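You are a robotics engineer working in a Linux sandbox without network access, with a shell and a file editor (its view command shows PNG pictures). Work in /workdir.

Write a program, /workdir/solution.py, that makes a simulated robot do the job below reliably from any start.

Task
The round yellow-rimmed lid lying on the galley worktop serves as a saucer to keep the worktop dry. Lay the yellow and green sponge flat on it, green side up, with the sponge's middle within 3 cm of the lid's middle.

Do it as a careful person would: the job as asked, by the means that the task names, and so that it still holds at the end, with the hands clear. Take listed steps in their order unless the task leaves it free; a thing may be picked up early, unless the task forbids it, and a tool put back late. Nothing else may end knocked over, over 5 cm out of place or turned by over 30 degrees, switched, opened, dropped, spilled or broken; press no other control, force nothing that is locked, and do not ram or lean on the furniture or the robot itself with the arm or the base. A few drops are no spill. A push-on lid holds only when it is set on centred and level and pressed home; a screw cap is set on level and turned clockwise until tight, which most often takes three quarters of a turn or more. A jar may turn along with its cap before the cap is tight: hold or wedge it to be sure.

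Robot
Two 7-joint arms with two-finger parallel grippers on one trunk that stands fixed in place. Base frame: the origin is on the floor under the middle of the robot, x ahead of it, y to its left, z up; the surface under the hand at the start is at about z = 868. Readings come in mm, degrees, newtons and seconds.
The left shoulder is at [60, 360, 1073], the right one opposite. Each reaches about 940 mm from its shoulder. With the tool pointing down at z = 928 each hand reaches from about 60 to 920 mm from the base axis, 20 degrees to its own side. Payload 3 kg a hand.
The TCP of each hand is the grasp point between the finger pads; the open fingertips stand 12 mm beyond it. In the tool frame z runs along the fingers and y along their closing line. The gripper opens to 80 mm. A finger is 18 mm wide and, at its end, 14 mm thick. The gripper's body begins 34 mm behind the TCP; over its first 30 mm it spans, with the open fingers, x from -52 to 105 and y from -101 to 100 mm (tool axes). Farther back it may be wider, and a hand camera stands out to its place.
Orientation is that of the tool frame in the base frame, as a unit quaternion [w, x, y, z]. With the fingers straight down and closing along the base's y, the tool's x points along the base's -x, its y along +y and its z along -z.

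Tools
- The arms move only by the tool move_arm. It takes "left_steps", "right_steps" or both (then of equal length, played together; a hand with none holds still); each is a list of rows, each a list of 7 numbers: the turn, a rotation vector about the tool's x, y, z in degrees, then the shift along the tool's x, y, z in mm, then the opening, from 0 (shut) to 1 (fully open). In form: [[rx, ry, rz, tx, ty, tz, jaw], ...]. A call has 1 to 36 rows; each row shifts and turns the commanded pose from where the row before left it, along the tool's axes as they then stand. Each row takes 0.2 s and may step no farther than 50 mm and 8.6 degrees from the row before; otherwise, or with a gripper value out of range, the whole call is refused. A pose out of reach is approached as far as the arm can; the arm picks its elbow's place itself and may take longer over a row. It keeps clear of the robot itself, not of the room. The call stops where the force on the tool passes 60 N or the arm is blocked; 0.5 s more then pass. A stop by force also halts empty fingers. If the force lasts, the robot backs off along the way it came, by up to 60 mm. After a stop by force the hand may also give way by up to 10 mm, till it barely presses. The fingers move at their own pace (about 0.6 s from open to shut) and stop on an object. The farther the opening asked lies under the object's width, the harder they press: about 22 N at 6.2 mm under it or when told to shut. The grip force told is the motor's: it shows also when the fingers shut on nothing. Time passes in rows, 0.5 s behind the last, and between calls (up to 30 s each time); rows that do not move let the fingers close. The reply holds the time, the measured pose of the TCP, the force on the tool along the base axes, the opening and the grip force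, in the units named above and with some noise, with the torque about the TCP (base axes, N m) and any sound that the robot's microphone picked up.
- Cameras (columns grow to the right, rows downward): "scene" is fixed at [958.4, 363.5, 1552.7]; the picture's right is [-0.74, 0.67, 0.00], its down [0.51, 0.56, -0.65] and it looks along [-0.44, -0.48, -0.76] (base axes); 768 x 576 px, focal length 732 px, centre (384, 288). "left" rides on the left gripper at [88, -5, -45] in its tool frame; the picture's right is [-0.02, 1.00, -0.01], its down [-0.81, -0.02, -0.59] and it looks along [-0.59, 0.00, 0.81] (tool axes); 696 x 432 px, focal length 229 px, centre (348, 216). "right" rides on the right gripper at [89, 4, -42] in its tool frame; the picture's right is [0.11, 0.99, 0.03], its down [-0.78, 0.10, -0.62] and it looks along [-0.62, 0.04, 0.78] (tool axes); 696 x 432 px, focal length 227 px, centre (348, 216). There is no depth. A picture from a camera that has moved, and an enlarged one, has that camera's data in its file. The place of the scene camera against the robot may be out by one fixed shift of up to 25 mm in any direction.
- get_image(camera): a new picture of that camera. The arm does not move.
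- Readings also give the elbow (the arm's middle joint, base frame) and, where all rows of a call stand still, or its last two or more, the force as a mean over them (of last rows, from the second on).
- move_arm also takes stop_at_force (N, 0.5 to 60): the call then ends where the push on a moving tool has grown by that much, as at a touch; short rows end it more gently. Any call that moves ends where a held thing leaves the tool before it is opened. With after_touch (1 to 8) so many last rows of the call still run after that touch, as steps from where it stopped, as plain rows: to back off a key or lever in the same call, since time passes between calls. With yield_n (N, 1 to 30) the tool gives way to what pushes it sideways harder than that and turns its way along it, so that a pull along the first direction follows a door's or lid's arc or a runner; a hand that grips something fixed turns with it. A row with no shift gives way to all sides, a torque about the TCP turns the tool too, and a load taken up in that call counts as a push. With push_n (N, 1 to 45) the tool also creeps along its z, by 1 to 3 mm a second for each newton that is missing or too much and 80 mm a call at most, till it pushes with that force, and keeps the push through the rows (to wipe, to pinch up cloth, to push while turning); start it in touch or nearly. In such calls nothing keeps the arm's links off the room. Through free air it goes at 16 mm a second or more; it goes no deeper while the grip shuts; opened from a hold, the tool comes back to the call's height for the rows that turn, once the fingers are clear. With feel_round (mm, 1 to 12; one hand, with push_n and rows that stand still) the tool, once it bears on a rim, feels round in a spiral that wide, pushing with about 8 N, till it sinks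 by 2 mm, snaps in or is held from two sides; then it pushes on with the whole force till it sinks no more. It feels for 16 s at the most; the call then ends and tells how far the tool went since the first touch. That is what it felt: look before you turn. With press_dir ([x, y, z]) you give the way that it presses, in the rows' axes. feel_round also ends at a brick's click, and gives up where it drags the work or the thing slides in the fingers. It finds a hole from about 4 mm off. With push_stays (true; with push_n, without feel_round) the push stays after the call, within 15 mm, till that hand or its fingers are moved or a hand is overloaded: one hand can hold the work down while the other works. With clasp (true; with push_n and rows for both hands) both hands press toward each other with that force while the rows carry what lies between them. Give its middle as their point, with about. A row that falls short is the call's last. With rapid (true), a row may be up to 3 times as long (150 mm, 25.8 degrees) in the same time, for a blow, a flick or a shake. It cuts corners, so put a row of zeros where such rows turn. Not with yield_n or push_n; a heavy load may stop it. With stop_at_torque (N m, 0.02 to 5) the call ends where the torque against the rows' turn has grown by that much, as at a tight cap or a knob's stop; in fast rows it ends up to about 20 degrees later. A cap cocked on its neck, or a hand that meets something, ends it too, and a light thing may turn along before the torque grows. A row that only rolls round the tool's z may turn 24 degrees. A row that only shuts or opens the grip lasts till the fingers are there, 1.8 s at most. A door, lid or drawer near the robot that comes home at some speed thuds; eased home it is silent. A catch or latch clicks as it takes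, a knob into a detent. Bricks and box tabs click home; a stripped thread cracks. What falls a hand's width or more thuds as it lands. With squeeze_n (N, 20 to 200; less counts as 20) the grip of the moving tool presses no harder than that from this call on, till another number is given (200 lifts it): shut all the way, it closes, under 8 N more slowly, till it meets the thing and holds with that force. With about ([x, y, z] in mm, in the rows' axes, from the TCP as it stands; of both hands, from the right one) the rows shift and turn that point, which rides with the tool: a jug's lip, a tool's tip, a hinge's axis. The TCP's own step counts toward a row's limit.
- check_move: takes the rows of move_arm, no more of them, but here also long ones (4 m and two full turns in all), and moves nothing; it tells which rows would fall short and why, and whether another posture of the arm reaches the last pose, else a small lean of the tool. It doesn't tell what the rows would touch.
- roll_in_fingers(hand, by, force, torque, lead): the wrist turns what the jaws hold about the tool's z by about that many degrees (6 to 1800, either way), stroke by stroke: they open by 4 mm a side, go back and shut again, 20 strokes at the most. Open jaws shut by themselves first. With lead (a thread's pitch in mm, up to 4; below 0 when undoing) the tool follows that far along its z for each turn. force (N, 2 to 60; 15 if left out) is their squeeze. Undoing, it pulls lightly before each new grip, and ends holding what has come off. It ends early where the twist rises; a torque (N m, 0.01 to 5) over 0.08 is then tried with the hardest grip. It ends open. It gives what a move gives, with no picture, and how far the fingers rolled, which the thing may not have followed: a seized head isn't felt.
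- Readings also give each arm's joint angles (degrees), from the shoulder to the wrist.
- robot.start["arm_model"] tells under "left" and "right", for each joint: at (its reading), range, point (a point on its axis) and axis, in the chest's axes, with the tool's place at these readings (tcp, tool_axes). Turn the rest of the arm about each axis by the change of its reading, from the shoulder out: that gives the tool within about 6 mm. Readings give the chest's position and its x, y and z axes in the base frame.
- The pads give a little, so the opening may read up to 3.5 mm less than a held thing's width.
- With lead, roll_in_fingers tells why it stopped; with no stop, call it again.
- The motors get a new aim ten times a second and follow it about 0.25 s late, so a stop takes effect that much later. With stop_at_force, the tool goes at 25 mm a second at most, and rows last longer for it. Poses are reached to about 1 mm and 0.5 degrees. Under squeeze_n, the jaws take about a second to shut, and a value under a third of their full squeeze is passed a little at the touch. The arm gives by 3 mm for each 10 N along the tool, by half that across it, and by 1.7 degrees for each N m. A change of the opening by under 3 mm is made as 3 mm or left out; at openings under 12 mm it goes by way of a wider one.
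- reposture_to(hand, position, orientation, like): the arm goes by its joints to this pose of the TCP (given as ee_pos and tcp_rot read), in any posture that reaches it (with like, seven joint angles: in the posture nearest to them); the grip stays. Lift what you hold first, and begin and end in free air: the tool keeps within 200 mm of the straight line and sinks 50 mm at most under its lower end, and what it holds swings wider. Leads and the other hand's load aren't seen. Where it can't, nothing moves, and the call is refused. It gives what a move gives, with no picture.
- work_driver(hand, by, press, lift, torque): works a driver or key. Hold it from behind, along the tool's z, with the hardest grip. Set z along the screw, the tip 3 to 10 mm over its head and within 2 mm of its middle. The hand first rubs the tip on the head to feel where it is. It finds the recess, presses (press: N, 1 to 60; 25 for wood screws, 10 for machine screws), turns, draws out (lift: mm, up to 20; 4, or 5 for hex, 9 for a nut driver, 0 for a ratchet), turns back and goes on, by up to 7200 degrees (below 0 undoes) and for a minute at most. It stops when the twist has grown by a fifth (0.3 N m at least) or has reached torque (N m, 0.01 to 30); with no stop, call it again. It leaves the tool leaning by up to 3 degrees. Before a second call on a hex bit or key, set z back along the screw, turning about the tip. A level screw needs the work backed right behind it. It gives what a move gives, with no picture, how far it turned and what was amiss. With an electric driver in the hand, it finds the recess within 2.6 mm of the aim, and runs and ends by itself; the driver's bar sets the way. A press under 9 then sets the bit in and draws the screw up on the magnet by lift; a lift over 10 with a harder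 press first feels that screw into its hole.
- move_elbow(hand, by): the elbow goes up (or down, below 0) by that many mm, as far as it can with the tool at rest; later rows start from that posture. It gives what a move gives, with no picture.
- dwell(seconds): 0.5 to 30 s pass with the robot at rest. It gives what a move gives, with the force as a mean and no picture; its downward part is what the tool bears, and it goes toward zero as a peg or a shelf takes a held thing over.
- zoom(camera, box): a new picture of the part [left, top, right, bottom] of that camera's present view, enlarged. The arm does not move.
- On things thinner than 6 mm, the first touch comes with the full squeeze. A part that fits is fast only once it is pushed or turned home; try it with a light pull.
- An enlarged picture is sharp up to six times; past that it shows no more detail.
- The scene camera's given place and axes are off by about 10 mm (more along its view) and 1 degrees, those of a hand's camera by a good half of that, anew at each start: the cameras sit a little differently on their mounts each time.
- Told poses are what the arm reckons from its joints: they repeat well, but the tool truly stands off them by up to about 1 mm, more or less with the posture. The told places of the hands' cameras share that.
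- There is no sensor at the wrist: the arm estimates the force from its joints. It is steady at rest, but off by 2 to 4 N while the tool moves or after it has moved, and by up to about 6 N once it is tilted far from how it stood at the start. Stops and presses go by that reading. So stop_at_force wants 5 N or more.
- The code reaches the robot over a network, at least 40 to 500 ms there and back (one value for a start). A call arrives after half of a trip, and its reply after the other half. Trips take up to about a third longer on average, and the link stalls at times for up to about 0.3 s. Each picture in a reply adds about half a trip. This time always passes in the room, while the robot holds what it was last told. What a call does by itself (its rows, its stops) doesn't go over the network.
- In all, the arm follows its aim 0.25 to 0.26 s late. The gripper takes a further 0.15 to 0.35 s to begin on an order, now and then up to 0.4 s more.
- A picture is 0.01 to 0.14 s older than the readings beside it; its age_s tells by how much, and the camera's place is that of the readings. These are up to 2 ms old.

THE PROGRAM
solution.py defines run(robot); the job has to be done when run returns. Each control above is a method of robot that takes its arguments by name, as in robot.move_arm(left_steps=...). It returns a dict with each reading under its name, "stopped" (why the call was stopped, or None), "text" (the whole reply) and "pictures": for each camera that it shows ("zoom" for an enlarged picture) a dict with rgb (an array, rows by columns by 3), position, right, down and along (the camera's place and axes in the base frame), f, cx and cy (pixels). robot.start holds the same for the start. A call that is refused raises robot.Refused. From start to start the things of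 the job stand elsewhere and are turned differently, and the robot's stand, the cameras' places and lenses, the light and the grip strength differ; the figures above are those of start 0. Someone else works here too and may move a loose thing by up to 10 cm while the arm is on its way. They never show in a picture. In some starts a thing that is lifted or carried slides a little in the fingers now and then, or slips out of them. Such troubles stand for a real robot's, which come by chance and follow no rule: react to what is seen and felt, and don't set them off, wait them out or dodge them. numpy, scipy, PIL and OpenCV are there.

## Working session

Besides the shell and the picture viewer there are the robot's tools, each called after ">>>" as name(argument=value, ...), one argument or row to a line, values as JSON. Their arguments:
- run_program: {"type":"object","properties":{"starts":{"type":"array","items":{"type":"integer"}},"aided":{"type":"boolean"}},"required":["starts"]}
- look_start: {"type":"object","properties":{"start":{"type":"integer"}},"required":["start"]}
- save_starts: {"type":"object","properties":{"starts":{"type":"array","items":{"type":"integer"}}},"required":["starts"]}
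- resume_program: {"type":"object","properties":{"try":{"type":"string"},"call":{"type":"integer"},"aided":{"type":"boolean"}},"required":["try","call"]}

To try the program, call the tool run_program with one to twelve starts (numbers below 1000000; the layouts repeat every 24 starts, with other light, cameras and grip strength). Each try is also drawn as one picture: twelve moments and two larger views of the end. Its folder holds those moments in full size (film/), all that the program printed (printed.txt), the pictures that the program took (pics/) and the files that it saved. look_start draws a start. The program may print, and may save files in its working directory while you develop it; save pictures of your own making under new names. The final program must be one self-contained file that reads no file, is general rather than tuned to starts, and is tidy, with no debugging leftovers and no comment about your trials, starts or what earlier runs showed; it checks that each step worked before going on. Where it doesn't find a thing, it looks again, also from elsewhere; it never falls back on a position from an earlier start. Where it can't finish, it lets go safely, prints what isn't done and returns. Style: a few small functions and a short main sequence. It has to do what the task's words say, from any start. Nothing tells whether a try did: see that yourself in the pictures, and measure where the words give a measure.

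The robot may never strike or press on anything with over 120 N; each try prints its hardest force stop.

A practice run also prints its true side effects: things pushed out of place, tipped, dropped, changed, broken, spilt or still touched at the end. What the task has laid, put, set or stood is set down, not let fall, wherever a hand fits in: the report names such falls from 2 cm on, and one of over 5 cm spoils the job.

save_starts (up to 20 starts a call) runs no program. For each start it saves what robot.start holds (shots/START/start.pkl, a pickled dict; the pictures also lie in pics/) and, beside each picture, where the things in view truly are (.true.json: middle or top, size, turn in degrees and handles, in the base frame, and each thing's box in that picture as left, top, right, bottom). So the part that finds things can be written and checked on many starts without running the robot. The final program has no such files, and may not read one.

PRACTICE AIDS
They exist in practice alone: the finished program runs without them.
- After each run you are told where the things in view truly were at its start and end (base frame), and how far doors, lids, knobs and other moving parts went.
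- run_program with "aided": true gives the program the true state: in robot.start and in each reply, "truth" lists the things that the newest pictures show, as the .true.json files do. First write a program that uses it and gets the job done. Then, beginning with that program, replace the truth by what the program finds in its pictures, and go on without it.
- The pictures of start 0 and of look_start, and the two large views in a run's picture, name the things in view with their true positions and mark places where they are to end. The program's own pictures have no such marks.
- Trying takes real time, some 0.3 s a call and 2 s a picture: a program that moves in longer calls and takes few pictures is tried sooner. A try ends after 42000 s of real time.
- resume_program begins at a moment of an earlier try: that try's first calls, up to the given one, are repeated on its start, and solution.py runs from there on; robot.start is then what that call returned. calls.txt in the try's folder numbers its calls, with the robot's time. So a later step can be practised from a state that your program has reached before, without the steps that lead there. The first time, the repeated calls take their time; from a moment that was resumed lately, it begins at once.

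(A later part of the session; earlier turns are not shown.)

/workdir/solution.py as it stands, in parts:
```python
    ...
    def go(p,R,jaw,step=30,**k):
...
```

```bash
cd /workdir; cat > core.py <<'E'
"""Lay the sponge, green side up, on the middle of the yellow-rimmed lid.

Lengths are in mm, angles in degrees. Places on level planes are complex numbers x + iy.
"""
from collections import namedtuple
from itertools import product

import cv2
import numpy as np
from scipy.ndimage import distance_transform_edt
from scipy.spatial.transform import Rotation

ATTEMPTS = 8
NEAR_ENOUGH = 18        # measured distance of the two middles that counts as done
OPENING = 80
SQUEEZE = 0.68          # finger gap as a share of the sponge's width
GRIP_DEPTH = 7          # TCP below the middle of the green layer
LIFT = 30               # carries the sponge clear of the lid's rim
TRAVEL_HEIGHT = 320     # TCP above the worktop, clear of what stands on it
STRETCH = 710           # usable distance from shoulder to wrist
CELL = 5
GRID = np.add.outer(np.arange(300, 1250, CELL), 1j * np.arange(-800, 800, CELL))

# Balls that cover the hand, its camera and the wrist: x, y, z in tool axes, and radius.
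HAND = np.array([[0, -72, -65, 34], [0, 72, -65, 34], [0, 0, -65, 54], [88, 0, -45, 24],
                 [0, -48, 0, 14], [0, 48, 0, 14], [0, 0, -130, 70], [0, 0, -220, 60]])
# Ways to hold the sponge, plainest first: the tool's lean, and how far behind the middle it grips.
HOLDS = [(0, 0), (10, 0), (16, 8), (20, 18), (-15, -8), (-30, -18), (-42, -26)]

# heading: the level direction that the hand camera faces; lean: how far the fingers point that way.
Pose = namedtuple("Pose", "place z heading lean")
Lid = namedtuple("Lid", "place z radius")                       # z: half way up its rim
Sponge = namedtuple("Sponge", "place z heading length width")   # z: middle of the green layer
Scene = namedtuple("Scene", "worktop lid sponge bare room")
Plan = namedtuple("Plan", "arm heading lean behind spot")       # spot: None for the lid


class Setback(Exception):
    """A step did not work out; the job has to be looked at anew."""


# ---------------------------------------------------------------- geometry

def point(thing):
    return np.array([thing.place.real, thing.place.imag, thing.z])


def pairs(places):
    return np.c_[places.real, places.imag].astype(np.float32)


def direction(heading):
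    return np.exp(1j * np.radians(heading))


def nearest_turn(angle, to, period):
    return to + (angle - to + period / 2) % period - period / 2


def tool_axes(pose):
    return Rotation.from_euler("ZY", [pose.heading, 180 - pose.lean], degrees=True).as_matrix()


def raised(pose, by):
    return pose._replace(z=pose.z + by)


def drawn_back(pose, by):
    x, y, z = point(pose) - by * tool_axes(pose)[:, 2]
    return pose._replace(place=complex(x, y), z=z)


def between(start, end, count):
    return [Pose(*(a + (b - a) * k / count for a, b in zip(start, end))) for k in range(1, count + 1)]


def rows(start, end, gap, step, turn):
    """Rows that lead from one pose to the other in steps no larger than those given."""
    swing = np.hypot(end.heading - start.heading, end.lean - start.lean)
    count = int(max(np.linalg.norm(point(end) - point(start)) / step, swing / turn)) + 1
    poses = [start] + between(start, end, count)
    return [[*Rotation.from_matrix(tool_axes(a).T @ tool_axes(b)).as_rotvec(degrees=True).tolist(),
             *((point(b) - point(a)) @ tool_axes(a)).tolist(), float(gap / OPENING)]
            for a, b in zip(poses, poses[1:])]


def meeting_height(sightings):
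    """The height at which the lines of sight of (view, thing) pairs come nearest to each other."""
    eyes = np.array([view.eye for view, _ in sightings])
    rays = np.array([point(thing) for _, thing in sightings]) - eyes
    slopes = rays[:, :2] / rays[:, 2:]
    feet = eyes[:, :2] - slopes * eyes[:, 2:]
    slopes -= slopes.mean(0)
    return -np.sum(slopes * feet) / np.sum(slopes ** 2)


# ---------------------------------------------------------------- seeing

class View:
    """One picture, freed of its colour cast, with its camera."""

    def __init__(self, picture):
        self.eye = np.array(picture["position"], float)
        self.axes = np.array([picture[k] for k in ("right", "down", "along")], float)
        self.f = picture["f"]
        self.centre = np.array([picture["cx"], picture["cy"]]) - 0.5
        rgb = cv2.GaussianBlur(picture["rgb"].astype(np.float32) + 1, (0, 0), 0.8)
        self.grey = rgb.mean(2)
        self.rgb = rgb / np.median((rgb / self.grey[..., None])[self.grey >= np.median(self.grey)], 0)
        self.hue, self.saturation, _ = cv2.split(cv2.cvtColor(self.rgb / 255, cv2.COLOR_RGB2HSV))

    def coloured(self, hues, saturation):
        return (self.hue > hues[0]) & (self.hue < hues[1]) & (self.saturation > saturation)

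    def rays(self, pixels):
        return np.c_[(pixels - self.centre) / self.f, np.ones(len(pixels))] @ self.axes

    def on_plane(self, pixels, z):
        rays = self.rays(pixels)
        points = self.eye + rays * (z - self.eye[2]) / np.minimum(rays[:, 2:], -0.02)
        return points[:, 0] + 1j * points[:, 1]

    def sample(self, mask, places, z):
        """The mask's values where these places show; False outside the picture."""
        local = (np.stack([places.real, places.imag, np.full(places.shape, z)], -1) - self.eye) @ self.axes.T
        pixels = np.rint(local[..., :2] * self.f / np.maximum(local[..., 2:], 1) + self.centre)
        column, row = np.moveaxis(np.clip(pixels, -1, mask.shape[::-1]).astype(int) + 1, -1, 0)
        return np.pad(mask, 1)[row, column]


def outlines(mask, least_area):
    """The outer outlines of the mask's larger patches."""
    cross = cv2.getStructuringElement(cv2.MORPH_CROSS, (3, 3))
    mask = cv2.morphologyEx(mask.astype(np.uint8), cv2.MORPH_OPEN, cross)
    found = cv2.findContours(mask, cv2.RETR_LIST, cv2.CHAIN_APPROX_NONE)[0]
    return [c[:, 0] for c in found if -cv2.contourArea(c, oriented=True) > least_area]


def circles_along(edge):
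    """Middles and radii of circles through triples of points of a closed outline."""
    n = len(edge)
    first = np.arange(0, n, max(1, n // 60))[:, None]
    a, b, c = (edge[(first + k * n // np.array([3, 5, 8, 14])) % n].ravel() for k in range(3))
    w = (c - a) / (b - a + 1e-6)
    middles = a + (b - a) * (w - abs(w) ** 2) / (2j * w.imag + 1e-9)
    return middles, abs(a - middles)


def fit_circle(edge, middle, radius):
    """Refine a circle on those points of the outline that lie near it."""
    for band in (0.1, 0.06):
        near = edge[abs(abs(edge - middle) - radius) < band * radius] - middle
        terms = np.c_[2 * near.real, 2 * near.imag, np.ones(len(near))]
        x, y, k = np.linalg.lstsq(terms, abs(near) ** 2, rcond=None)[0]
        middle, radius = middle + complex(x, y), np.sqrt(k + x * x + y * y)
    return middle, radius


def see_lid(view, z, radii, least_share):
    """The yellow and orange ring, taken to lie at height z, if that share of it shows."""
    warm = view.coloured((5, 70), 0.4)
    lid = None
    for outline in outlines(warm, 60):
        edge = view.on_plane(outline, z)
        middles, sizes = circles_along(edge)
        spokes = sizes[:, None] * direction(np.arange(0, 360, 7.5))
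        bands = [view.sample(mask, middles[:, None] + k * spokes, z)
                 for mask, k in ((~warm, 0.6), (warm, 0.87), (~warm, 1.12))]
        shares = np.all(bands, 0).mean(1) * (sizes > radii[0]) * (sizes < radii[1])
        best = shares.argmax()
        if shares[best] > least_share:
            middle, radius = fit_circle(edge, middles[best], sizes[best])
            least_share, lid = shares[best], Lid(middle, z, radius)
    return lid


def see_sponge(view, z):
    """The green oblong of a sponge's size, taken to lie at height z, if it shows whole."""
    sponge, least_fill = None, 0.8
    for outline in outlines(view.coloured((95, 178), 0.17), 80):
        edge = pairs(view.on_plane(outline, z))
        middle, (length, width), heading = cv2.minAreaRect(edge)
        if length < width:
            length, width, heading = width, length, heading + 90
        if 68 < length < 125 and 44 < width < 85 and cv2.contourArea(edge) > least_fill * length * width:
            least_fill = cv2.contourArea(edge) / (length * width)
            sponge = Sponge(complex(*middle), z, heading, length, width)
    return sponge


def see_camera_error(view, tool, gap):
    """How far a hand camera sits off its told place (tool axes), judged by the dark finger pads."""
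    axes = tool_axes(tool)
    told = (view.eye - point(tool)) @ axes
    contrast = cv2.morphologyEx(np.log(view.grey), cv2.MORPH_GRADIENT, np.ones((5, 5)))
    pads, sharpest = {}, {True: 0.2, False: 0.2}
    for outline in (o for level in np.geomspace(15, 120, 16) for o in outlines(view.grey < level, 400)):
        rays = view.rays(outline) @ axes
        slopes = rays[:, 1:] / np.maximum(-rays[:, :1], 0.1)
        y, z = (told[1:] + slopes * told[0]).T
        side, sharpness = y.mean() > 0, np.percentile(contrast[outline[:, 1], outline[:, 0]], 35)
        solid = cv2.contourArea(outline) > 0.94 * cv2.contourArea(cv2.convexHull(outline))
        placed = 22 < abs(y.mean()) < 72 and -12 < z.max() < 48
        if solid and placed and 12 < np.ptp(y) < 30 and 10 < np.ptp(z) < 35 and sharpness > sharpest[side]:
            pads[side], sharpest[side] = slopes, sharpness
    tips = [slopes[:, 1].max() for slopes in pads.values()]
    if len(pads) < 2 or np.ptp(tips) > 0.025:
        return None
    # The pads' far inner edges lie at x = -9, the near edges of their tips at x = 9, z = 12.
    inner = pads[True][:, 0].min()
    depth = gap / (inner - pads[False][:, 0].max())
    return np.array([depth - 9, gap / 2 - inner * depth, 12 - np.mean(tips) * (depth - 18)]) - told


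def see_bare_worktop(view, worktop, lid, sponge):
    """The cells of GRID that show smooth worktop round the lid and the sponge, or these two."""
    shade = np.log(cv2.GaussianBlur(view.rgb, (0, 0), 1) + 20)
    edges = np.hypot(*np.gradient(shade, axis=(0, 1))).max(2) > 0.028
    smooth = view.sample(cv2.dilate(edges.astype(np.uint8), np.ones((3, 3))) == 0, GRID, worktop)
    smooth |= abs(GRID - lid.place) < lid.radius + 25
    eye = complex(*view.eye[:2])
    for z in np.linspace(worktop, sponge.z, 4):
        hidden = eye + (GRID - eye) * (view.eye[2] - z) / (view.eye[2] - worktop)
        local = (hidden - sponge.place) / direction(sponge.heading)
        smooth |= (abs(local.real) < sponge.length / 2 + 22) & (abs(local.imag) < sponge.width / 2 + 22)
    patches = cv2.connectedComponents((distance_transform_edt(smooth, CELL) > 35).astype(np.uint8))[1]
    ours = patches[(abs(GRID - lid.place) < 20) | (abs(GRID - sponge.place) < 20)]
    return distance_transform_edt(~np.isin(patches, ours[ours > 0]), CELL) <= 40


def map_worktop(views, lid, sponge):
    """The scene, with each cell's distance from the bare worktop's bounds and from what stands on it."""
    worktop = lid.z - rim_height(lid) / 2
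    bare = np.any([see_bare_worktop(view, worktop, lid, sponge) for view in views], 0)
    whole = np.zeros(GRID.shape, np.uint8)
    cv2.fillConvexPoly(whole, cv2.convexHull(cv2.findNonZero(bare.astype(np.uint8))), 1)
    beyond_front_edge = np.cumsum(distance_transform_edt(whole, CELL) > 25, 0) > 0
    room = distance_transform_edt(bare | ~beyond_front_edge, CELL)
    return Scene(worktop, lid, sponge, distance_transform_edt(bare, CELL), room)


def rim_height(lid):
    return 0.16 * lid.radius


def lid_again(view, lid):
    """Find a lid of known height and size, which may be moved or partly covered."""
    return see_lid(view, lid.z, (0.88 * lid.radius, 1.12 * lid.radius), 0.27)


# ---------------------------------------------------------------- moving

class Arm:
    """One arm with its gripper and its hand camera."""

    def __init__(self, robot, name):
        self.robot, self.name, self.reading = robot, name, robot.start
        model = robot.start["arm_model"][name]
        self.shoulder = robot.start["chest position"] + model["point"][0] @ np.array(robot.start["chest axes"])
        self.roll_range = np.sort(np.sign(model["axis"][6][2]) * np.array(model["range"][6]))
        self.heading, self.gap = 0.0, OPENING
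        self.camera_errors = []

    def read(self, what):
        return self.reading[f"{self.name}_{what}"]

    def axes(self):
        return Rotation.from_quat(np.roll(self.read("tcp_rot"), -1)).as_matrix()

    def pose(self):
        (x, y, z), axes = self.read("ee_pos"), self.axes()
        self.heading = nearest_turn(np.degrees(np.arctan2(-axes[0, 1], axes[1, 1])), self.heading, 360)
        return Pose(complex(x, y), z, self.heading, np.degrees(np.arctan2(-axes[2, 0], -axes[2, 2])))

    def play(self, steps, **options):
        """Run rows in calls that turn less than half way round; tell why they stopped, if so."""
        for first in range(0, len(steps), 20):
            self.reading = self.robot.move_arm(**{f"{self.name}_steps": steps[first:first + 20]}, **options)
            self.pose()
            if self.reading["stopped"]:
                return self.reading["stopped"]
        return None

    def move(self, goal, step=35, **options):
        """Go straight to the pose and make sure that the tool is there."""
        for _ in range(3):
            start = self.pose()
            steps = rows(start, goal, self.gap, step, 8)
            askew = Rotation.from_matrix(self.axes().T @ tool_axes(start)).as_rotvec(degrees=True)
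            if np.linalg.norm(askew) > 1:
                steps.insert(0, [*np.clip(askew, -4, 4).tolist(), 0, 0, 0, steps[0][6]])
            stopped = self.play(steps, **options)
            if self.gap < OPENING and not self.holds():
                raise Setback("the sponge slipped out of the fingers")
            if stopped and "left the tool" not in stopped:
                raise Setback(f"the {self.name} arm {stopped}")
            if np.linalg.norm(point(self.pose()) - point(goal)) < 3 and abs(self.heading - goal.heading) < 3:
                return
        raise Setback(f"the {self.name} arm fell short of its goal")

    def set_gap(self, gap):
        self.gap = gap
        self.play([[0, 0, 0, 0, 0, 0, float(gap / OPENING)]])
        self.reading = self.robot.dwell(seconds=0.5)

    def holds(self):
        return self.gap < OPENING and self.read("grip_force") > 1.5

    def look(self):
        """A view from the hand camera, its place corrected by how the open fingers show in it."""
        view, tool = View(self.robot.get_image(camera=self.name)["pictures"][self.name]), self.pose()
        error = see_camera_error(view, tool, self.read("finger_gap")) if self.gap == OPENING else None
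        if error is not None:
            self.camera_errors.append(error)
        if self.camera_errors:
            view.eye += tool_axes(tool) @ np.median(self.camera_errors, 0)
        return view

    def bearing(self, place):
        return np.angle(place - complex(*self.shoulder[:2]), deg=True)

    def stretch(self, pose):
        """Distance from shoulder to wrist, which lies 207 behind the TCP and 88 off the tool's axis."""
        along = tool_axes(pose)[:, 2]
        span = point(pose) - 207 * along - self.shoulder
        return np.hypot(span @ along, np.linalg.norm(np.cross(span, along)) - 88)

    def within_reach(self, pose):
        """The pose, drawn toward the shoulder as far as that is needed."""
        inward = -5 * direction(self.bearing(pose.place))
        nearer = (pose._replace(place=pose.place + k * inward) for k in range(100))
        return next((p for p in nearer if self.stretch(p) <= STRETCH), pose)

    def may_reach(self, pose):
        roll = pose.heading - self.bearing(pose.place)
        return self.roll_range[0] + 5 < roll < self.roll_range[1] - 5 and self.stretch(pose) <= STRETCH

    def can_follow(self, poses):
        steps = [row for a, b in zip([self.pose()] + poses, poses) for row in rows(a, b, self.gap, 250, 60)]
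        return "fall short" not in self.robot.check_move(**{f"{self.name}_steps": steps})["text"]

    def lookout(self, z, shift=0):
        """A pose out of the other arm's way, from which the fingers hide none of the worktop."""
        side = np.sign(self.shoulder[1])
        return Pose(complex(470 + shift.real, side * (300 + shift.imag)), z, -15 * side, 15)

    def way_in(self, grip, worktop):
        """Poses from the lookout to a view of the grip: turn, cross over high up, come down."""
        view = self.within_reach(drawn_back(grip, 130))
        high = self.within_reach(view._replace(z=worktop + TRAVEL_HEIGHT))
        return [self.lookout(high.z)._replace(heading=grip.heading, lean=0), high, view]


# ---------------------------------------------------------------- planning

def clearance(scene, poses):
    """The least level distance of the hand, at these poses, from what else stands on the worktop."""
    balls = np.array([point(pose) + HAND[:, :3] @ tool_axes(pose).T for pose in poses])
    cells = np.rint((balls[..., :2] - pairs(GRID[0, :1])) / CELL).astype(int)
    cells = np.clip(cells, 0, np.array(GRID.shape) - 1)
    return (scene.room[cells[..., 0], cells[..., 1]] - HAND[:, 3]).min()


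def crowding(scene, poses):
    room = clearance(scene, poses)
    return np.inf if room < 0 else max(0, 60 - room) ** 2 / 10


def grip_pose(sponge, plan):
    heading = nearest_turn(sponge.heading, plan.heading, 180)
    return Pose(sponge.place - plan.behind * direction(heading), sponge.z - GRIP_DEPTH, heading, plan.lean)


def set_downs(scene, plan, grip):
    """Rated poses that lay the sponge flat on the plan's spot or on the lid, best first."""
    spot, rise = (scene.lid.place, rim_height(scene.lid)) if plan.spot is None else (plan.spot, 0)
    rated = []
    for heading in grip.heading + np.arange(-120, 121, 15):
        pose = Pose(spot - plan.behind * direction(heading), grip.z + rise, heading, grip.lean)
        way = between(raised(grip, LIFT), pose._replace(z=grip.z + LIFT), 5)
        if all(map(plan.arm.may_reach, [pose] + way)):
            strain = max(0, plan.arm.stretch(pose) - STRETCH + 25)
            rated.append((crowding(scene, way) + strain + abs(heading - grip.heading) / 10, pose))
    return sorted((r for r in rated if np.isfinite(r[0])), key=lambda r: r[0])


def best_plan(arms, scene, spot):
    """The plainest and roomiest way for one arm to carry the sponge to the spot, if there is any."""
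    rated = []
    for arm, half_turns, (lean, behind) in product(arms, range(-2, 3), HOLDS):
        plan = Plan(arm, scene.sponge.heading + 180 * half_turns, lean, behind, spot)
        grip = grip_pose(scene.sponge, plan)
        if not (arm.may_reach(grip) and arm.may_reach(raised(grip, LIFT))):
            continue
        way = arm.way_in(grip, scene.worktop)
        cost = crowding(scene, way[-1:] + between(way[-1], grip, 3)) + max(0, arm.stretch(grip) - STRETCH + 25)
        cost += abs(lean) + abs(behind) + abs(grip.heading) / 5
        for more, pose in set_downs(scene, plan, grip)[:2]:
            rated.append((cost + more, plan, way + [grip, raised(grip, LIFT), raised(pose, LIFT), pose]))
    rated.sort(key=lambda r: r[0])
    return next((plan for cost, plan, way in rated if np.isfinite(cost) and plan.arm.can_follow(way)), None)


def shared_spot(arms, scene):
    """The bare place on the worktop that both arms reach best."""
    far = np.max([abs(GRID - complex(*arm.shoulder[:2])) for arm in arms], 0)
    good = (scene.bare > 80) & (scene.room > 140) & (abs(GRID - scene.lid.place) > scene.lid.radius + 80)
    return GRID[good][far[good].argmin()] if good.any() else None


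def choose_plan(arms, scene):
    """Straight onto the lid if one arm can; else to where the other arm can take over."""
    plan = best_plan(arms, scene, None) or best_plan(arms, scene, shared_spot(arms, scene))
    if plan is None:
        raise Setback("no arm has a clear way to take the sponge to the lid")
    return plan


# ---------------------------------------------------------------- the job

def find_lid(robot, views, guess):
    """The lid with its height, from two cameras that see it; the scene camera stands in for one."""
    def sighted(some):
        return [(view, lid) for view in some if (lid := see_lid(view, guess, (35, 95), 0.6))]

    sightings = sighted(views)
    if len(sightings) == 1:
        sightings += sighted([View(robot.get_image(camera="scene")["pictures"]["scene"])])
    if len(sightings) < 2:
        return None
    return see_lid(sightings[0][0], meeting_height(sightings), (45, 75), 0.6)


def nearest_sighting(views, see):
    sightings = [(np.linalg.norm(view.eye - point(thing)), thing) for view in views if (thing := see(view))]
    return min(sightings, key=lambda s: s[0])[1] if sightings else None


def find_sponge(views, lid):
    """The sponge, at the height where two cameras agree on it, or else as if on the worktop."""
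    z = lid.z + 0.38 * lid.radius
    sightings = [(view, sponge) for view in views if (sponge := see_sponge(view, z))]
    if len(sightings) == 2 and abs(meeting_height(sightings) - z) < 20:
        z = meeting_height(sightings)
    return nearest_sighting(views, lambda view: see_sponge(view, z))


def survey(robot, arms, height, known):
    """Find lid and sponge from the lookouts, or from other places if they do not show there."""
    for shift in (0, -90j, 70 - 50j, -60 + 30j):
        for arm in arms:
            arm.move(arm.lookout(height, shift))
        views = [arm.look() for arm in arms]
        lid = known and nearest_sighting(views, lambda view: lid_again(view, known.lid))
        lid = lid or find_lid(robot, views, height - TRAVEL_HEIGHT)
        sponge = lid and find_sponge(views, lid)
        if sponge:
            return map_worktop(views, lid, sponge)
    raise Setback("no sponge with its green side up is in sight" if lid else "the lid is not in sight")


def look_closely(arm, sponge):
    view = arm.look()
    seen = see_sponge(view, sponge.z)
    if not seen or abs(seen.place - sponge.place) > 25:
        raise Setback("the sponge is not where it was")
    return view, seen


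def pick_up(scene, plan):
    """Measure the sponge from two distances, take it across its width and lift it."""
    arm = plan.arm
    for pose in arm.way_in(grip_pose(scene.sponge, plan), scene.worktop):
        arm.move(pose)
    far = look_closely(arm, scene.sponge)
    arm.move(arm.within_reach(drawn_back(grip_pose(far[1], plan), 55)))
    near = look_closely(arm, far[1])
    z = meeting_height([far, near])
    before, sponge = see_sponge(far[0], z), see_sponge(near[0], z)
    if abs(z - scene.sponge.z) > 15 or not (before and sponge) or abs(before.place - sponge.place) > 4:
        raise Setback("two views of the sponge disagree")
    grip = grip_pose(sponge, plan)
    arm.move(drawn_back(grip, 35))
    arm.move(grip, 5, stop_at_force=9)
    arm.set_gap(SQUEEZE * sponge.width)
    if not arm.holds():
        raise Setback("the fingers missed the sponge")
    return grip


def carry(scene, plan, grip):
    """Bring the sponge over its spot, following the lid if it has moved; give the pose to lay it in."""
    arm = plan.arm
    arm.move(raised(grip, LIFT), 10)
    for _ in range(4):
        poses = (pose for _, pose in set_downs(scene, plan, grip))
        pose = next((p for p in poses if arm.can_follow([p._replace(z=grip.z + LIFT), p])), None)
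        if pose is None:
            raise Setback("the lid is out of this arm's reach")
        arm.move(pose._replace(z=grip.z + LIFT), 20)
        if plan.spot is not None:
            return pose
        lid = lid_again(arm.look(), scene.lid)
        if lid is None:
            break
        if abs(lid.place - scene.lid.place) < 6:
            return pose
        scene = scene._replace(lid=scene.lid._replace(place=lid.place))
    raise Setback("the lid is not where it was")


def lay_down(arm, pose):
    """Lower the sponge till it rests, and let go."""
    arm.play(rows(arm.pose(), raised(pose, -2), arm.gap, 4, 8), stop_at_force=8)
    arm.set_gap(OPENING)


def move_sponge(scene, plan):
    """Carry the plan out; a sponge that cannot be delivered is laid back where it was."""
    arm = plan.arm
    grip = pick_up(scene, plan)
    try:
        lay_down(arm, carry(scene, plan, grip))
    except Setback:
        if arm.holds():
            arm.move(raised(grip, LIFT), 20)
            lay_down(arm, grip)
        raise


def withdraw(arm, worktop):
    """Open the fingers and take the hand up and back, clear of everything."""
    if arm.gap < OPENING:
        arm.set_gap(OPENING)
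    for pose in arm.way_in(arm.pose(), worktop)[::-1]:
        arm.move(pose)


def run(robot):
    arms = [Arm(robot, "left"), Arm(robot, "right")]
    height, scene = max(arm.pose().z for arm in arms) + 50, None
    for attempt in range(ATTEMPTS + 1):
        try:
            scene = survey(robot, arms, height, scene)
            height, off = scene.worktop + TRAVEL_HEIGHT, abs(scene.sponge.place - scene.lid.place)
            if off < NEAR_ENOUGH:
                print(f"Done: the sponge lies green side up on the lid, {off:.0f} mm from its middle.")
                return
            if attempt < ATTEMPTS:
                plan = choose_plan(arms, scene)
                try:
                    move_sponge(scene, plan)
                finally:
                    withdraw(plan.arm, scene.worktop)
        except (Setback, robot.Refused) as trouble:
            print(f"Setback: {trouble}.")
    print("Not done: the sponge is not seen lying green side up on the middle of the lid.")
E
cat > dev/hook.py <<'E'


# ======== development logging
_T = {}
def _fmt(t):
    return type(t).__name__ + "(" + ",".join(("%.1f%+.1fj" % (v.real, v.imag) if isinstance(v, complex) else v.name if hasattr(v, "name") else "None" if v is None else "%.1f" % v) for v in t) + ")" if t else "None"
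_L = open("log.txt", "w")
def _log(*a):
    print(*a, file=_L, flush=True)
class _R:
    def __init__(s, r): s._r = r; s._see(r.start)
    def _see(s, x):
        o = ""
        for t in x.get("truth", []) or []:
            c = np.array(t["centre"])
            if t["name"] in _T and np.linalg.norm(c - _T[t["name"]]["centre"]) > 2.5: o += f" |{t['name']}->{c.astype(int).tolist()}"
            _T[t["name"]] = t
        return o
    def __getattr__(s, k):
        f = getattr(s._r, k)
        if k not in ("move_arm", "dwell", "get_image", "check_move"): return f
        def g(**a):
            x = f(**a); o = s._see(x)
            if k == "move_arm":
                h = "left" if "left_steps" in a else "right"
                _log("mv", x["time"], h[0], np.round(x[h + "_ee_pos"]).astype(int).tolist(), "gap", x[h + "_finger_gap"], x[h + "_grip_force"], "Fz", x[h + "_ft_force"][2], "j", np.round(x[h + "_joint angles"]).astype(int).tolist(), "el", np.round(x[h + "_elbow"]).astype(int).tolist(), x["stopped"] or "", o)
            elif k == "check_move":
                if "every row" not in x["text"]: _log("check", x["text"][:230])
            elif o: _log(k, o)
            return x
        return g
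def _wrap(name, show):
    if name not in globals(): return
    f = globals()[name]
    def g(*a, **k):
        try: r = f(*a, **k)
        except Setback as e:
            _log("SETBACK", name, e); raise
        _log(name, show(r)); return r
    globals()[name] = g
def _tr(n): return f"true {_T[n]['centre']} {_T[n].get('top_z', '')}" if n in _T else ""
_wrap("survey", lambda s: f"{s.worktop:.1f} {_fmt(s.lid)} {_tr('lid')} {_fmt(s.sponge)} {_tr('sponge')}")
_wrap("choose_plan", _fmt)
_wrap("look_closely", lambda r: _fmt(r[1]) + _tr("sponge"))
_wrap("pick_up", lambda r: _fmt(r) + _tr("sponge"))
_wrap("carry", _fmt)
_wrap("lid_again", lambda r: _fmt(r) + _tr("lid"))
_wrap("see_camera_error", lambda r: r if r is None else r.round(1))
_run = run
def run(robot):
    _run(_R(robot))
E
cat core.py dev/hook.py > solution.py; python -c "import ast;ast.parse(open('solution.py').read())"
```

```text
(no output)
```

>>> run_program(
  starts=[1,14,16,20,21,22],
  aided=true,
)

```text
start 1: the program ran to its end; ended at 37 s after 29 calls; force stops 0; side effects: none; picture: runs/004_start1/film.png
truly, at the start (base frame, mm): sponge middle [699.0, 214.0, 936.0]; lid middle [733.0, -95.0, 924.0], turned 88.0 degrees; mug middle [721.0, -395.0, 968.0], turned -175.0 degrees
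truly, at the end (base frame, mm): sponge middle [731.0, -98.0, 945.0]; lid middle [733.0, -95.0, 924.0], turned 88.0 degrees; mug middle [721.0, -395.0, 968.0], turned -175.0 degrees
truly, parts that move: spray bottle trigger turns from 0 (shut) to 20 (open) degrees: -0 at the start, -0 to -0 on the way, -0 at the end; top galley unit drawer slides from 0 (shut) to 406 (open) mm: 0 at the start, 0 to 0 on the way, 0 at the end; second galley unit drawer slides from 0 (shut) to 406 (open) mm: 0 at the start, 0 to 0 on the way, 0 at the end; third galley unit drawer slides from 0 (shut) to 406 (open) mm: 0 at the start, 0 to 0 on the way, 0 at the end
Done: the sponge lies green side up on the lid, 5 mm from its middle.

start 14: the program ran to its end; ended at 28 s after 36 calls; force stops 0; side effects: none; picture: runs/004_start14/film.png
truly, at the start (base frame, mm): sponge middle [930.0, 82.0, 977.0]; lid middle [760.0, -67.0, 965.0], turned 88.0 degrees; mug middle [827.0, -374.0, 1011.0], turned 115.0 degrees
truly, at the end (base frame, mm): sponge middle [930.0, 82.0, 977.0]; lid middle [760.0, -67.0, 965.0], turned 88.0 degrees
Setback: no arm has a clear way to take the sponge to the lid.
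Setback: no arm has a clear way to take the sponge to the lid.
Setback: no arm has a clear way to take the sponge to the lid.
Setback: no arm has a clear way to take the sponge to the lid.
Setback: no arm has a clear way to take the sponge to the lid.
Setback: no arm has a clear way to take the sponge to the lid.
Setback: no arm has a clear way to take the sponge to the lid.
Setback: no arm has a clear way to take the sponge to the lid.
Not done: the sponge is not seen lying green side up on the middle of the lid.

start 16: the program ran to its end; ended at 41 s after 29 calls; force stops 0; side effects: none; picture: runs/004_start16/film.png
truly, at the start (base frame, mm): sponge middle [822.0, 76.0, 857.0]; lid middle [796.0, -102.0, 847.0], turned 87.0 degrees; mug middle [657.0, -388.0, 887.0], turned 164.0 degrees; water jug middle [681.0, -542.0, 942.0], turned -153.0 degrees; top galley unit drawer middle [811.0, 210.0, 729.0], slid to 0.0 (shut 0.0, open 374.0); spray bottle middle [945.0, 349.0, 968.0], turned -100.0 degrees
truly, at the end (base frame, mm): sponge middle [790.0, -101.0, 866.0]; lid middle [796.0, -102.0, 847.0], turned 87.0 degrees; mug middle [657.0, -388.0, 887.0], turned 164.0 degrees; water jug middle [681.0, -542.0, 942.0], turned -153.0 degrees
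truly, parts that move: top galley unit drawer slides from 0 (shut) to 374 (open) mm: 0 at the start, 0 to 0 on the way, 0 at the end; spray bottle trigger turns from 0 (shut) to 20 (open) degrees: -0 at the start, -0 to -0 on the way, -0 at the end; second galley unit drawer slides from 0 (shut) to 374 (open) mm: 0 at the start, 0 to 0 on the way, 0 at the end; third galley unit drawer slides from 0 (shut) to 374 (open) mm: 0 at the start, 0 to 0 on the way, 0 at the end
Done: the sponge lies green side up on the lid, 4 mm from its middle.

start 20: the program ran to its end; ended at 82 s after 62 calls; force stops 0; side effects: none; picture: runs/004_start20/film.png
truly, at the start (base frame, mm): sponge middle [865.0, 363.0, 935.0]; lid middle [786.0, 80.0, 923.0], turned 97.0 degrees; mug middle [818.0, -265.0, 967.0], turned 82.0 degrees
truly, at the end (base frame, mm): sponge middle [775.0, 68.0, 945.0]; lid middle [786.0, 80.0, 923.0], turned 97.0 degrees; mug middle [818.0, -265.0, 967.0], turned 82.0 degrees
truly, parts that move: spray bottle trigger turns from 0 (shut) to 20 (open) degrees: -0 at the start, -0 to -0 on the way, -0 at the end; top galley unit drawer slides from 0 (shut) to 405 (open) mm: 0 at the start, 0 to 0 on the way, 0 at the end; second galley unit drawer slides from 0 (shut) to 405 (open) mm: 0 at the start, 0 to 0 on the way, 0 at the end
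Setback: the lid is not where it was.
Done: the sponge lies green side up on the lid, 15 mm from its middle.

start 21: the program ran to its end; ended at 195 s after 124 calls; force stops 0; side effects: none; picture: runs/004_start21/film.png
truly, at the start (base frame, mm): sponge middle [939.0, 144.0, 969.0]; lid middle [770.0, -135.0, 957.0], turned 91.0 degrees
truly, at the end (base frame, mm): sponge middle [942.0, 147.0, 969.0]; lid middle [770.0, -135.0, 957.0], turned 91.0 degrees
truly, parts that move: spray bottle trigger turns from 0 (shut) to 20 (open) degrees: -0 at the start, -0 to -0 on the way, -0 at the end; top galley unit drawer slides from 0 (shut) to 414 (open) mm: 0 at the start, 0 to 0 on the way, 0 at the end; second galley unit drawer slides from 0 (shut) to 414 (open) mm: 0 at the start, 0 to 0 on the way, 0 at the end
Setback: no arm has a clear way to take the sponge to the lid.
Setback: the lid is not where it was.
Setback: no arm has a clear way to take the sponge to the lid.
Setback: the lid is not where it was.
Setback: the lid is not where it was.
Setback: the lid is not where it was.
Setback: no arm has a clear way to take the sponge to the lid.
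Setback: no arm has a clear way to take the sponge to the lid.
Not done: the sponge is not seen lying green side up on the middle of the lid.

start 22: the program ran to its end; ended at 71 s after 58 calls; force stops 0; side effects: none; picture: runs/004_start22/film.png
truly, at the start (base frame, mm): sponge middle [808.0, 100.0, 976.0]; lid middle [741.0, -114.0, 964.0], turned 87.0 degrees; mug middle [712.0, -274.0, 1010.0], turned 127.0 degrees; water jug middle [847.0, -476.0, 1071.0], turned -137.0 degrees; spray bottle middle [895.0, 323.0, 1095.0], turned -29.0 degrees; top galley unit drawer middle [759.0, 240.0, 830.0], slid to 0.0 (shut 0.0, open 425.0)
truly, at the end (base frame, mm): sponge middle [736.0, -100.0, 986.0]; lid middle [741.0, -114.0, 964.0], turned 87.0 degrees; mug middle [712.0, -274.0, 1010.0], turned 127.0 degrees; spray bottle trigger middle [863.0, 341.0, 1186.0], turned to -0.0 degrees (shut 0.0, open 20.0)
truly, parts that move: top galley unit drawer slides from 0 (shut) to 425 (open) mm: 0 at the start, 0 to 0 on the way, 0 at the end; spray bottle trigger turns from 0 (shut) to 20 (open) degrees: -0 at the start, -0 to -0 on the way, -0 at the end; second galley unit drawer slides from 0 (shut) to 425 (open) mm: 0 at the start, 0 to 0 on the way, 0 at the end
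Setback: the lid is not where it was.
Done: the sponge lies green side up on the lid, 16 mm from its middle.
```

```bash
cd /workdir; cut -c1-200 runs/004_start20/log.txt | grep -v see_camera | head -60; echo; echo 22; grep -v '^mv.* $' runs/004_start22/log.txt | cut -c1-220; echo 21;  cut -c1-230 runs/004_start21/log.txt | head -36; echo 14; cut -c1-230 runs/004_start14/log.txt | head -8
```

```text
mv 1.4 l [470, 300, 1280] gap 80.0 0.0 Fz 0.3 j [5, -34, 2, 125, 3, 74, -9] el [-49, 366, 1381]  
mv 3.8 r [470, -300, 1280] gap 80.0 0.0 Fz 0.1 j [20, -35, -9, 125, -4, 74, -3] el [-42, -410, 1379]  
survey 921.2 Lid(786.1+78.3j,926.1,61.4) true [786.0, 80.0, 923.0]  Sponge(871.3+359.3j,949.4,58.6,96.0,67.1) true [865.0, 363.0, 935.0] 951.0
choose_plan Plan(left,-121.4,-42.0,-26.0,None)
mv 7.9 l [470, 300, 1241] gap 80.0 0.0 Fz 0.0 j [27, -27, -14, 120, -6, 86, -107] el [6, 410, 1391]  
mv 10.7 l [813, 264, 1242] gap 80.0 0.1 Fz 1.6 j [24, 35, -13, 54, -33, 80, -104] el [292, 276, 1287]  
mv 12.4 l [812, 263, 1040] gap 80.0 0.2 Fz 1.4 j [27, 35, -16, 82, -38, 57, -88] el [291, 269, 1286]  
look_closely Sponge(864.2+362.0j,949.4,59.4,95.2,65.5)true [865.0, 363.0, 935.0] 951.0
mv 13.8 l [833, 308, 982] gap 80.0 0.1 Fz 2.4 j [22, 41, -17, 80, -38, 51, -87] el [317, 279, 1258]  
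look_closely Sponge(865.4+363.5j,949.4,59.1,96.0,65.9)true [865.0, 363.0, 935.0] 951.0
mv 14.8 l [841, 322, 962] gap 80.0 0.1 Fz 2.5 j [21, 44, -17, 79, -38, 49, -87] el [326, 283, 1246]  
mv 17.0 l [853, 342, 934] gap 80.0 0.0 Fz 2.8 j [19, 48, -17, 76, -38, 47, -87] el [340, 289, 1226]  
mv 18.4 l [853, 342, 934] gap 49.1 5.4 Fz 3.3 j [19, 48, -17, 76, -37, 47, -88] el [340, 289, 1225]  
pick_up Pose(853.0+342.3j,934.0,-120.9,-42.0)true [865.0, 363.0, 936.0] 954.0
mv 20.9 l [853, 343, 963] gap 49.1 5.7 Fz 1.2 j [19, 46, -16, 76, -37, 48, -90] el [333, 292, 1238]   |sponge->[865, 364, 965]
mv 24.6 l [773, 56, 965] gap 49.1 5.4 Fz -0.3 j [38, 52, -11, 62, -36, 72, -76] el [303, 187, 1206]   |sponge->[785, 77, 968]
lid_again Nonetrue [786.0, 80.0, 923.0] 
SETBACK carry the lid is not where it was
mv 28.3 l [854, 342, 964] gap 49.1 5.1 Fz 1.8 j [19, 45, -16, 76, -37, 48, -89] el [333, 291, 1238]   |sponge->[866, 363, 967]
mv 30.5 l [853, 342, 934] gap 49.1 5.6 Fz 5.9 j [18, 48, -16, 76, -38, 46, -88] el [340, 290, 1226]   |sponge->[865, 363, 936]
mv 31.9 l [853, 342, 934] gap 79.6 0.2 Fz 6.0 j [19, 48, -16, 76, -38, 47, -88] el [340, 290, 1226]  
mv 34.4 l [809, 269, 1028] gap 80.0 0.0 Fz 1.5 j [26, 35, -15, 83, -39, 56, -86] el [292, 272, 1286]  
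mv 35.2 l [808, 267, 1030] gap 80.0 0.0 Fz 1.6 j [26, 35, -15, 83, -39, 56, -86] el [291, 272, 1286]  
mv 37.2 l [809, 269, 1242] gap 80.0 0.1 Fz 0.9 j [24, 33, -13, 57, -33, 79, -104] el [286, 279, 1294]  
mv 39.8 l [469, 299, 1239] gap 80.0 0.0 Fz 0.1 j [26, -27, -14, 120, -7, 86, -106] el [4, 410, 1391]  
mv 43.2 l [471, 300, 1241] gap 80.0 0.1 Fz -0.2 j [5, -35, 2, 131, 4, 69, -10] el [-54, 366, 1379]  
mv 44.2 r [470, -300, 1242] gap 80.0 0.1 Fz 2.1 j [20, -36, -10, 131, -5, 69, -2] el [-47, -414, 1377]  
lid_again Lid(784.7+79.1j,926.1,61.4)true [786.0, 80.0, 923.0] 
lid_again Lid(774.7+78.5j,926.1,62.1)true [786.0, 80.0, 923.0] 
survey 921.2 Lid(784.7+79.1j,926.1,61.4) true [786.0, 80.0, 923.0]  Sponge(871.8+360.8j,948.4,57.9,95.6,68.0) true [866.0, 363.0, 935.0] 951.0
choose_plan Plan(left,57.9,16.0,8.0,None)
mv 47.4 l [470, 300, 1242] gap 80.0 0.1 Fz 0.4 j [-12, -27, 15, 120, 7, 87, 60] el [-5, 324, 1391]  
mv 49.9 l [784, 325, 1239] gap 80.0 0.0 Fz 0.0 j [-2, 35, 18, 47, -25, 93, 67] el [306, 345, 1287]  
mv 51.7 l [848, 324, 1068] gap 80.0 0.1 Fz 0.8 j [-2, 47, 15, 52, -26, 76, 70] el [345, 348, 1232]  
look_closely Sponge(867.0+364.3j,948.4,59.4,103.0,65.8)true [866.0, 363.0, 935.0] 951.0
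mv 53.0 l [855, 344, 994] gap 80.0 0.1 Fz 1.6 j [-5, 49, 16, 59, -28, 68, 74] el [352, 362, 1219]  
look_closely Sponge(865.6+362.5j,948.4,59.0,106.6,65.0)true [866.0, 363.0, 935.0] 951.0
mv 54.2 l [859, 352, 972] gap 80.0 0.0 Fz -0.2 j [-5, 51, 15, 59, -29, 66, 73] el [357, 365, 1210]  
mv 56.2 l [864, 360, 939] gap 80.0 0.0 Fz 0.5 j [-5, 54, 14, 58, -29, 64, 73] el [363, 368, 1194]  
mv 57.6 l [864, 360, 940] gap 48.0 6.0 Fz 1.7 j [-5, 54, 14, 57, -29, 64, 73] el [364, 367, 1191]  
pick_up Pose(863.8+359.8j,939.1,59.0,16.0)true [865.0, 363.0, 936.0] 952.0
mv 59.9 l [864, 360, 970] gap 48.0 6.3 Fz -0.7 j [-5, 52, 14, 57, -28, 66, 72] el [360, 366, 1202]   |sponge->[865, 363, 965]
mv 63.5 l [780, 72, 968] gap 48.0 5.6 Fz 0.6 j [16, 50, 16, 60, -30, 72, 95] el [335, 257, 1216]   |sponge->[782, 75, 964]
lid_again Lid(784.2+72.6j,926.1,57.8)true [786.0, 80.0, 923.0] 
mv 64.9 l [778, 66, 969] gap 48.0 5.8 Fz 0.5 j [12, 47, 22, 67, -34, 66, 84] el [332, 273, 1232]   |sponge->[780, 69, 965]
lid_again Lid(777.2+71.3j,926.1,53.7)true [786.0, 80.0, 923.0] 
mv 66.3 l [773, 65, 970] gap 48.0 5.9 Fz 1.1 j [15, 50, 18, 61, -31, 73, 96] el [334, 259, 1219]   |sponge->[775, 68, 966]
lid_again Lid(780.0+69.4j,926.1,54.1)true [786.0, 80.0, 923.0] 
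carry Pose(773.0+64.5j,948.9,59.0,16.0)
mv 68.3 l [773, 64, 948] gap 48.0 5.6 Fz 3.5 j [15, 50, 18, 63, -32, 70, 97] el [336, 259, 1215]   |sponge->[775, 68, 945]
mv 69.7 l [773, 64, 947] gap 80.0 0.0 Fz 1.7 j [15, 50, 18, 63, -32, 70, 98] el [336, 259, 1215]  
mv 72.2 l [754, 34, 1071] gap 80.0 0.1 Fz 0.7 j [20, 47, 18, 50, -29, 85, 94] el [318, 238, 1231]  
mv 74.0 l [692, 62, 1241] gap 80.0 0.1 Fz 0.1 j [21, 34, 18, 46, -26, 101, 90] el [278, 249, 1289]  
mv 77.4 l [470, 299, 1242] gap 80.0 0.1 Fz -0.3 j [-2, -26, 8, 120, 4, 86, 64] el [-4, 345, 1393]  
mv 80.7 l [469, 301, 1242] gap 80.0 0.1 Fz 1.0 j [13, -36, -4, 132, -1, 69, -6] el [-52, 392, 1378]  
mv 81.5 r [470, -300, 1241] gap 80.0 0.0 Fz 1.4 j [20, -36, -10, 132, -5, 69, -2] el [-47, -414, 1377]  
lid_again Lid(784.2+78.6j,926.1,61.0)true [786.0, 80.0, 923.0] 
lid_again Lid(772.4+77.0j,926.1,60.1)true [786.0, 80.0, 923.0] 
survey 921.2 Lid(784.2+78.6j,926.1,61.0) true [786.0, 80.0, 923.0]  Sponge(776.6+65.2j,959.8,59.6,93.8,66.4) true [775.0, 68.0, 945.0] 961.0

22
see_camera_error [-5.5 -1.9 12.8]
see_camera_error [-5.8 -2.5  9.1]
survey 963.4 Lid(740.1-113.7j,968.7,65.2) true [741.0, -114.0, 964.0]  Sponge(801.7+99.8j,994.4,136.6,102.1,65.7) true [808.0, 100.0, 976.0] 993.0
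choose_plan Plan(left,-43.4,16.0,8.0,None)
see_camera_error [-5.1 -1.1 12.4]
look_closely Sponge(803.6+101.0j,994.4,136.9,100.8,66.6)true [808.0, 100.0, 976.0] 993.0
see_camera_error [-5.1 -1.  12.7]
look_closely Sponge(799.3+106.4j,994.4,137.0,99.3,62.5)true [808.0, 100.0, 976.0] 993.0
pick_up Pose(803.5+101.9j,980.5,-43.0,16.0)true [807.0, 99.0, 977.0] 994.0
mv 19.8 l [804, 102, 1010] gap 49.9 6.4 Fz 1.3 j [20, 40, -3, 73, 11, 53, -31] el [311, 273, 1263]   |sponge->[808, 100, 1008]
mv 22.6 l [736, -106, 1010] gap 49.9 6.6 Fz -1.4 j [32, 49, 2, 57, 6, 59, -27] el [306, 202, 1218]   |sponge->[739, -110, 1008]
lid_again Nonetrue [741.0, -114.0, 964.0] 
SETBACK carry the lid is not where it was
mv 25.5 l [804, 100, 1010] gap 49.9 6.0 Fz 1.0 j [20, 40, -3, 74, 11, 53, -31] el [310, 272, 1263]   |sponge->[807, 98, 1007]
mv 27.7 l [804, 103, 980] gap 49.9 6.5 Fz 1.3 j [20, 41, -3, 76, 12, 49, -31] el [315, 271, 1256]   |sponge->[808, 100, 977]
see_camera_error [-4.4 -0.4 12.4]
see_camera_error [-6.  -2.   9.8]
lid_again Lid(739.2-114.7j,968.7,64.2)true [741.0, -114.0, 964.0] 
lid_again Lid(741.5-113.5j,968.7,65.0)true [741.0, -114.0, 964.0] 
survey 963.5 Lid(741.5-113.5j,968.7,65.0) true [741.0, -114.0, 964.0]  Sponge(802.5+99.9j,995.2,137.2,100.6,65.4) true [807.0, 100.0, 976.0] 993.0
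choose_plan Plan(left,-42.8,16.0,8.0,None)
see_camera_error [-4.9 -0.9 12.8]
look_closely Sponge(803.6+100.7j,995.2,137.5,101.5,67.0)true [807.0, 100.0, 976.0] 993.0
see_camera_error [-4.8 -0.9 12.2]
look_closely Sponge(797.4+106.3j,995.2,137.3,97.1,61.3)true [807.0, 100.0, 976.0] 993.0
pick_up Pose(804.3+99.4j,979.4,-42.7,16.0)true [807.0, 98.0, 977.0] 994.0
mv 53.3 l [804, 100, 1009] gap 49.9 6.6 Fz 0.6 j [21, 40, -4, 73, 11, 53, -30] el [311, 270, 1262]   |sponge->[806, 99, 1006]
mv 56.2 l [737, -106, 1010] gap 49.9 6.4 Fz 1.7 j [32, 49, 2, 57, 6, 59, -27] el [306, 201, 1216]   |sponge->[739, -108, 1007]
lid_again Lid(738.6-104.8j,968.7,58.3)true [741.0, -114.0, 964.0] 
mv 57.2 l [734, -99, 1009] gap 49.9 6.2 Fz 1.5 j [32, 47, 2, 62, 7, 57, -28] el [302, 206, 1229]   |sponge->[736, -101, 1006]
lid_again Lid(741.0-107.7j,968.7,62.3)true [741.0, -114.0, 964.0] 
carry Pose(734.4-98.0j,989.8,-57.7,16.0)
mv 59.2 l [734, -98, 989] gap 49.9 7.0 Fz 2.2 j [32, 48, 2, 62, 7, 55, -28] el [305, 205, 1223]   |sponge->[736, -100, 986]
see_camera_error [-5.1 -1.1 12.4]
see_camera_error [-6.1 -2.4  9.8]
lid_again Lid(738.6-112.8j,968.7,63.3)true [741.0, -114.0, 964.0] 
lid_again Lid(739.4-114.8j,968.7,63.0)true [741.0, -114.0, 964.0] 
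survey 963.6 Lid(739.4-114.8j,968.7,63.0) true [741.0, -114.0, 964.0]  Sponge(736.8-99.3j,1004.9,121.8,98.5,71.2) true [736.0, -100.0, 986.0] 1003.0
21
mv 1.4 l [470, 300, 1308] gap 80.0 0.0 Fz 0.5 j [8, -33, 0, 120, 2, 78, -8] el [-42, 374, 1383]  
mv 3.1 r [470, -301, 1309] gap 80.0 0.1 Fz -2.8 j [14, -33, -5, 120, -1, 78, -5] el [-40, -392, 1382]  
see_camera_error [-3.7  2.6 12.7]
see_camera_error [-5.6  0.5  5.1]
survey 950.4 Lid(771.1-134.4j,955.3,61.8) true [770.0, -135.0, 957.0]  Sponge(937.5+146.5j,981.7,27.8,97.9,66.5) true [939.0, 144.0, 969.0] 985.0
SETBACK choose_plan no arm has a clear way to take the sponge to the lid
mv 4.8 l [470, 300, 1271] gap 80.0 0.1 Fz 2.7 j [7, -34, 0, 126, 2, 73, -8] el [-49, 374, 1380]  
mv 5.8 r [470, -300, 1271] gap 80.0 0.0 Fz 0.1 j [14, -34, -4, 127, -1, 73, -5] el [-46, -393, 1380]  
see_camera_error [-3.4  2.8 12.4]
see_camera_error [-5.2  0.8  5.5]
lid_again Lid(770.9-133.7j,955.3,61.8)true [770.0, -135.0, 957.0] 
lid_again Lid(776.3-134.0j,955.3,63.0)true [770.0, -135.0, 957.0] 
survey 950.3 Lid(776.3-134.0j,955.3,63.0) true [770.0, -135.0, 957.0]  Sponge(937.1+146.7j,981.3,27.1,96.1,67.0) true [939.0, 144.0, 969.0] 985.0
choose_plan Plan(left,-152.9,-42.0,-26.0,None)
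mv 10.9 l [470, 300, 1270] gap 80.0 0.1 Fz 1.7 j [36, -27, -20, 114, -9, 91, -136] el [16, 427, 1390]  
mv 14.2 l [823, 101, 1271] gap 80.0 0.1 Fz -0.3 j [34, 39, -16, 46, -22, 69, -127] el [291, 235, 1267]  
mv 16.2 l [836, 95, 1072] gap 80.0 0.0 Fz 0.3 j [38, 41, -21, 72, -27, 45, -112] el [287, 221, 1262]  
see_camera_error [-3.5  2.9 11.8]
look_closely Sponge(941.7+146.1j,981.3,27.0,101.0,68.6)true [939.0, 144.0, 969.0] 985.0
mv 17.9 l [886, 118, 1014] gap 80.0 0.0 Fz 0.5 j [31, 53, -19, 59, -24, 43, -116] el [330, 228, 1200]  
see_camera_error [-3.7  2.5 12.4]
look_closely Sponge(941.2+145.7j,981.3,27.1,100.8,68.8)true [939.0, 144.0, 969.0] 985.0
mv 19.1 l [897, 123, 1003] gap 80.0 0.0 Fz 0.3 j [29, 56, -18, 55, -23, 44, -117] el [340, 232, 1182]  
mv 21.4 l [917, 134, 977] gap 80.0 0.1 Fz 1.3 j [26, 64, -17, 44, -22, 46, -118] el [357, 241, 1138]  
mv 22.9 l [917, 133, 978] gap 39.3 8.6 Fz 3.1 j [26, 64, -17, 44, -22, 45, -118] el [357, 241, 1139] stopped in row 1 (left hand): the held thing left the tool; the commanded pose is now the measured one 
pick_up Pose(917.7+133.6j,976.5,-152.9,-42.0)true [939.0, 144.0, 969.0] 986.0
mv 25.3 l [917, 134, 1006] gap 46.7 5.6 Fz 0.6 j [26, 63, -16, 43, -22, 48, -120] el [356, 242, 1147]   |sponge->[939, 145, 996]
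mv 29.2 l [750, -133, 1008] gap 46.7 6.1 Fz 0.7 j [44, 46, -10, 72, -33, 32, -120] el [274, 172, 1234]   |sponge->[774, -135, 997]
lid_again Nonetrue [770.0, -135.0, 957.0] 
SETBACK carry the lid is not where it was
mv 33.5 l [920, 133, 1006] gap 46.7 5.2 Fz 0.4 j [25, 64, -14, 40, -23, 49, -121] el [358, 245, 1140]   |sponge->[942, 143, 995]
mv 35.8 l [918, 134, 976] gap 46.9 6.9 Fz 4.8 j [25, 65, -15, 43, -24, 46, -118] el [359, 244, 1135]   |sponge->[940, 144, 969]
mv 37.2 l [918, 134, 974] gap 79.9 0.0 Fz 1.1 j [25, 65, -15, 43, -24, 46, -118] el [359, 243, 1135]  
mv 40.0 l [840, 95, 1071] gap 79.9 0.1 Fz 0.9 j [36, 42, -19, 71, -28, 45, -112] el [292, 224, 1258]  
mv 41.8 l [822, 100, 1271] gap 79.9 0.0 Fz 2.3 j [33, 39, -16, 45, -23, 69, -126] el [291, 236, 1267]  
mv 45.6 l [470, 300, 1270] gap 79.9 0.2 Fz 1.0 j [33, -27, -19, 115, -8, 90, -137] el [15, 422, 1391]  
14
mv 1.8 l [470, 300, 1278] gap 80.0 0.1 Fz 1.5 j [12, -34, -3, 125, 0, 74, -6] el [-46, 386, 1381]  
mv 3.1 r [470, -300, 1277] gap 80.0 0.0 Fz 1.6 j [8, -34, -1, 126, 2, 74, -8] el [-49, -377, 1380]  
see_camera_error [ 9.4  0.6 -2.6]
see_camera_error [-5.8  1.7  3.2]
survey 960.3 Lid(756.9-64.3j,965.4,64.3) true [760.0, -67.0, 965.0]  Sponge(922.7+86.0j,991.2,136.0,99.1,63.1) true [930.0, 82.0, 977.0] 994.0
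SETBACK choose_plan no arm has a clear way to take the sponge to the lid
mv 5.2 l [470, 300, 1280] gap 80.0 0.0 Fz -0.6 j [12, -34, -3, 125, 0, 74, -6] el [-48, 386, 1380]  
mv 6.2 r [470, -300, 1281] gap 80.0 0.0 Fz 1.3 j [8, -34, 0, 125, 2, 74, -7] el [-48, -376, 1381]  
```

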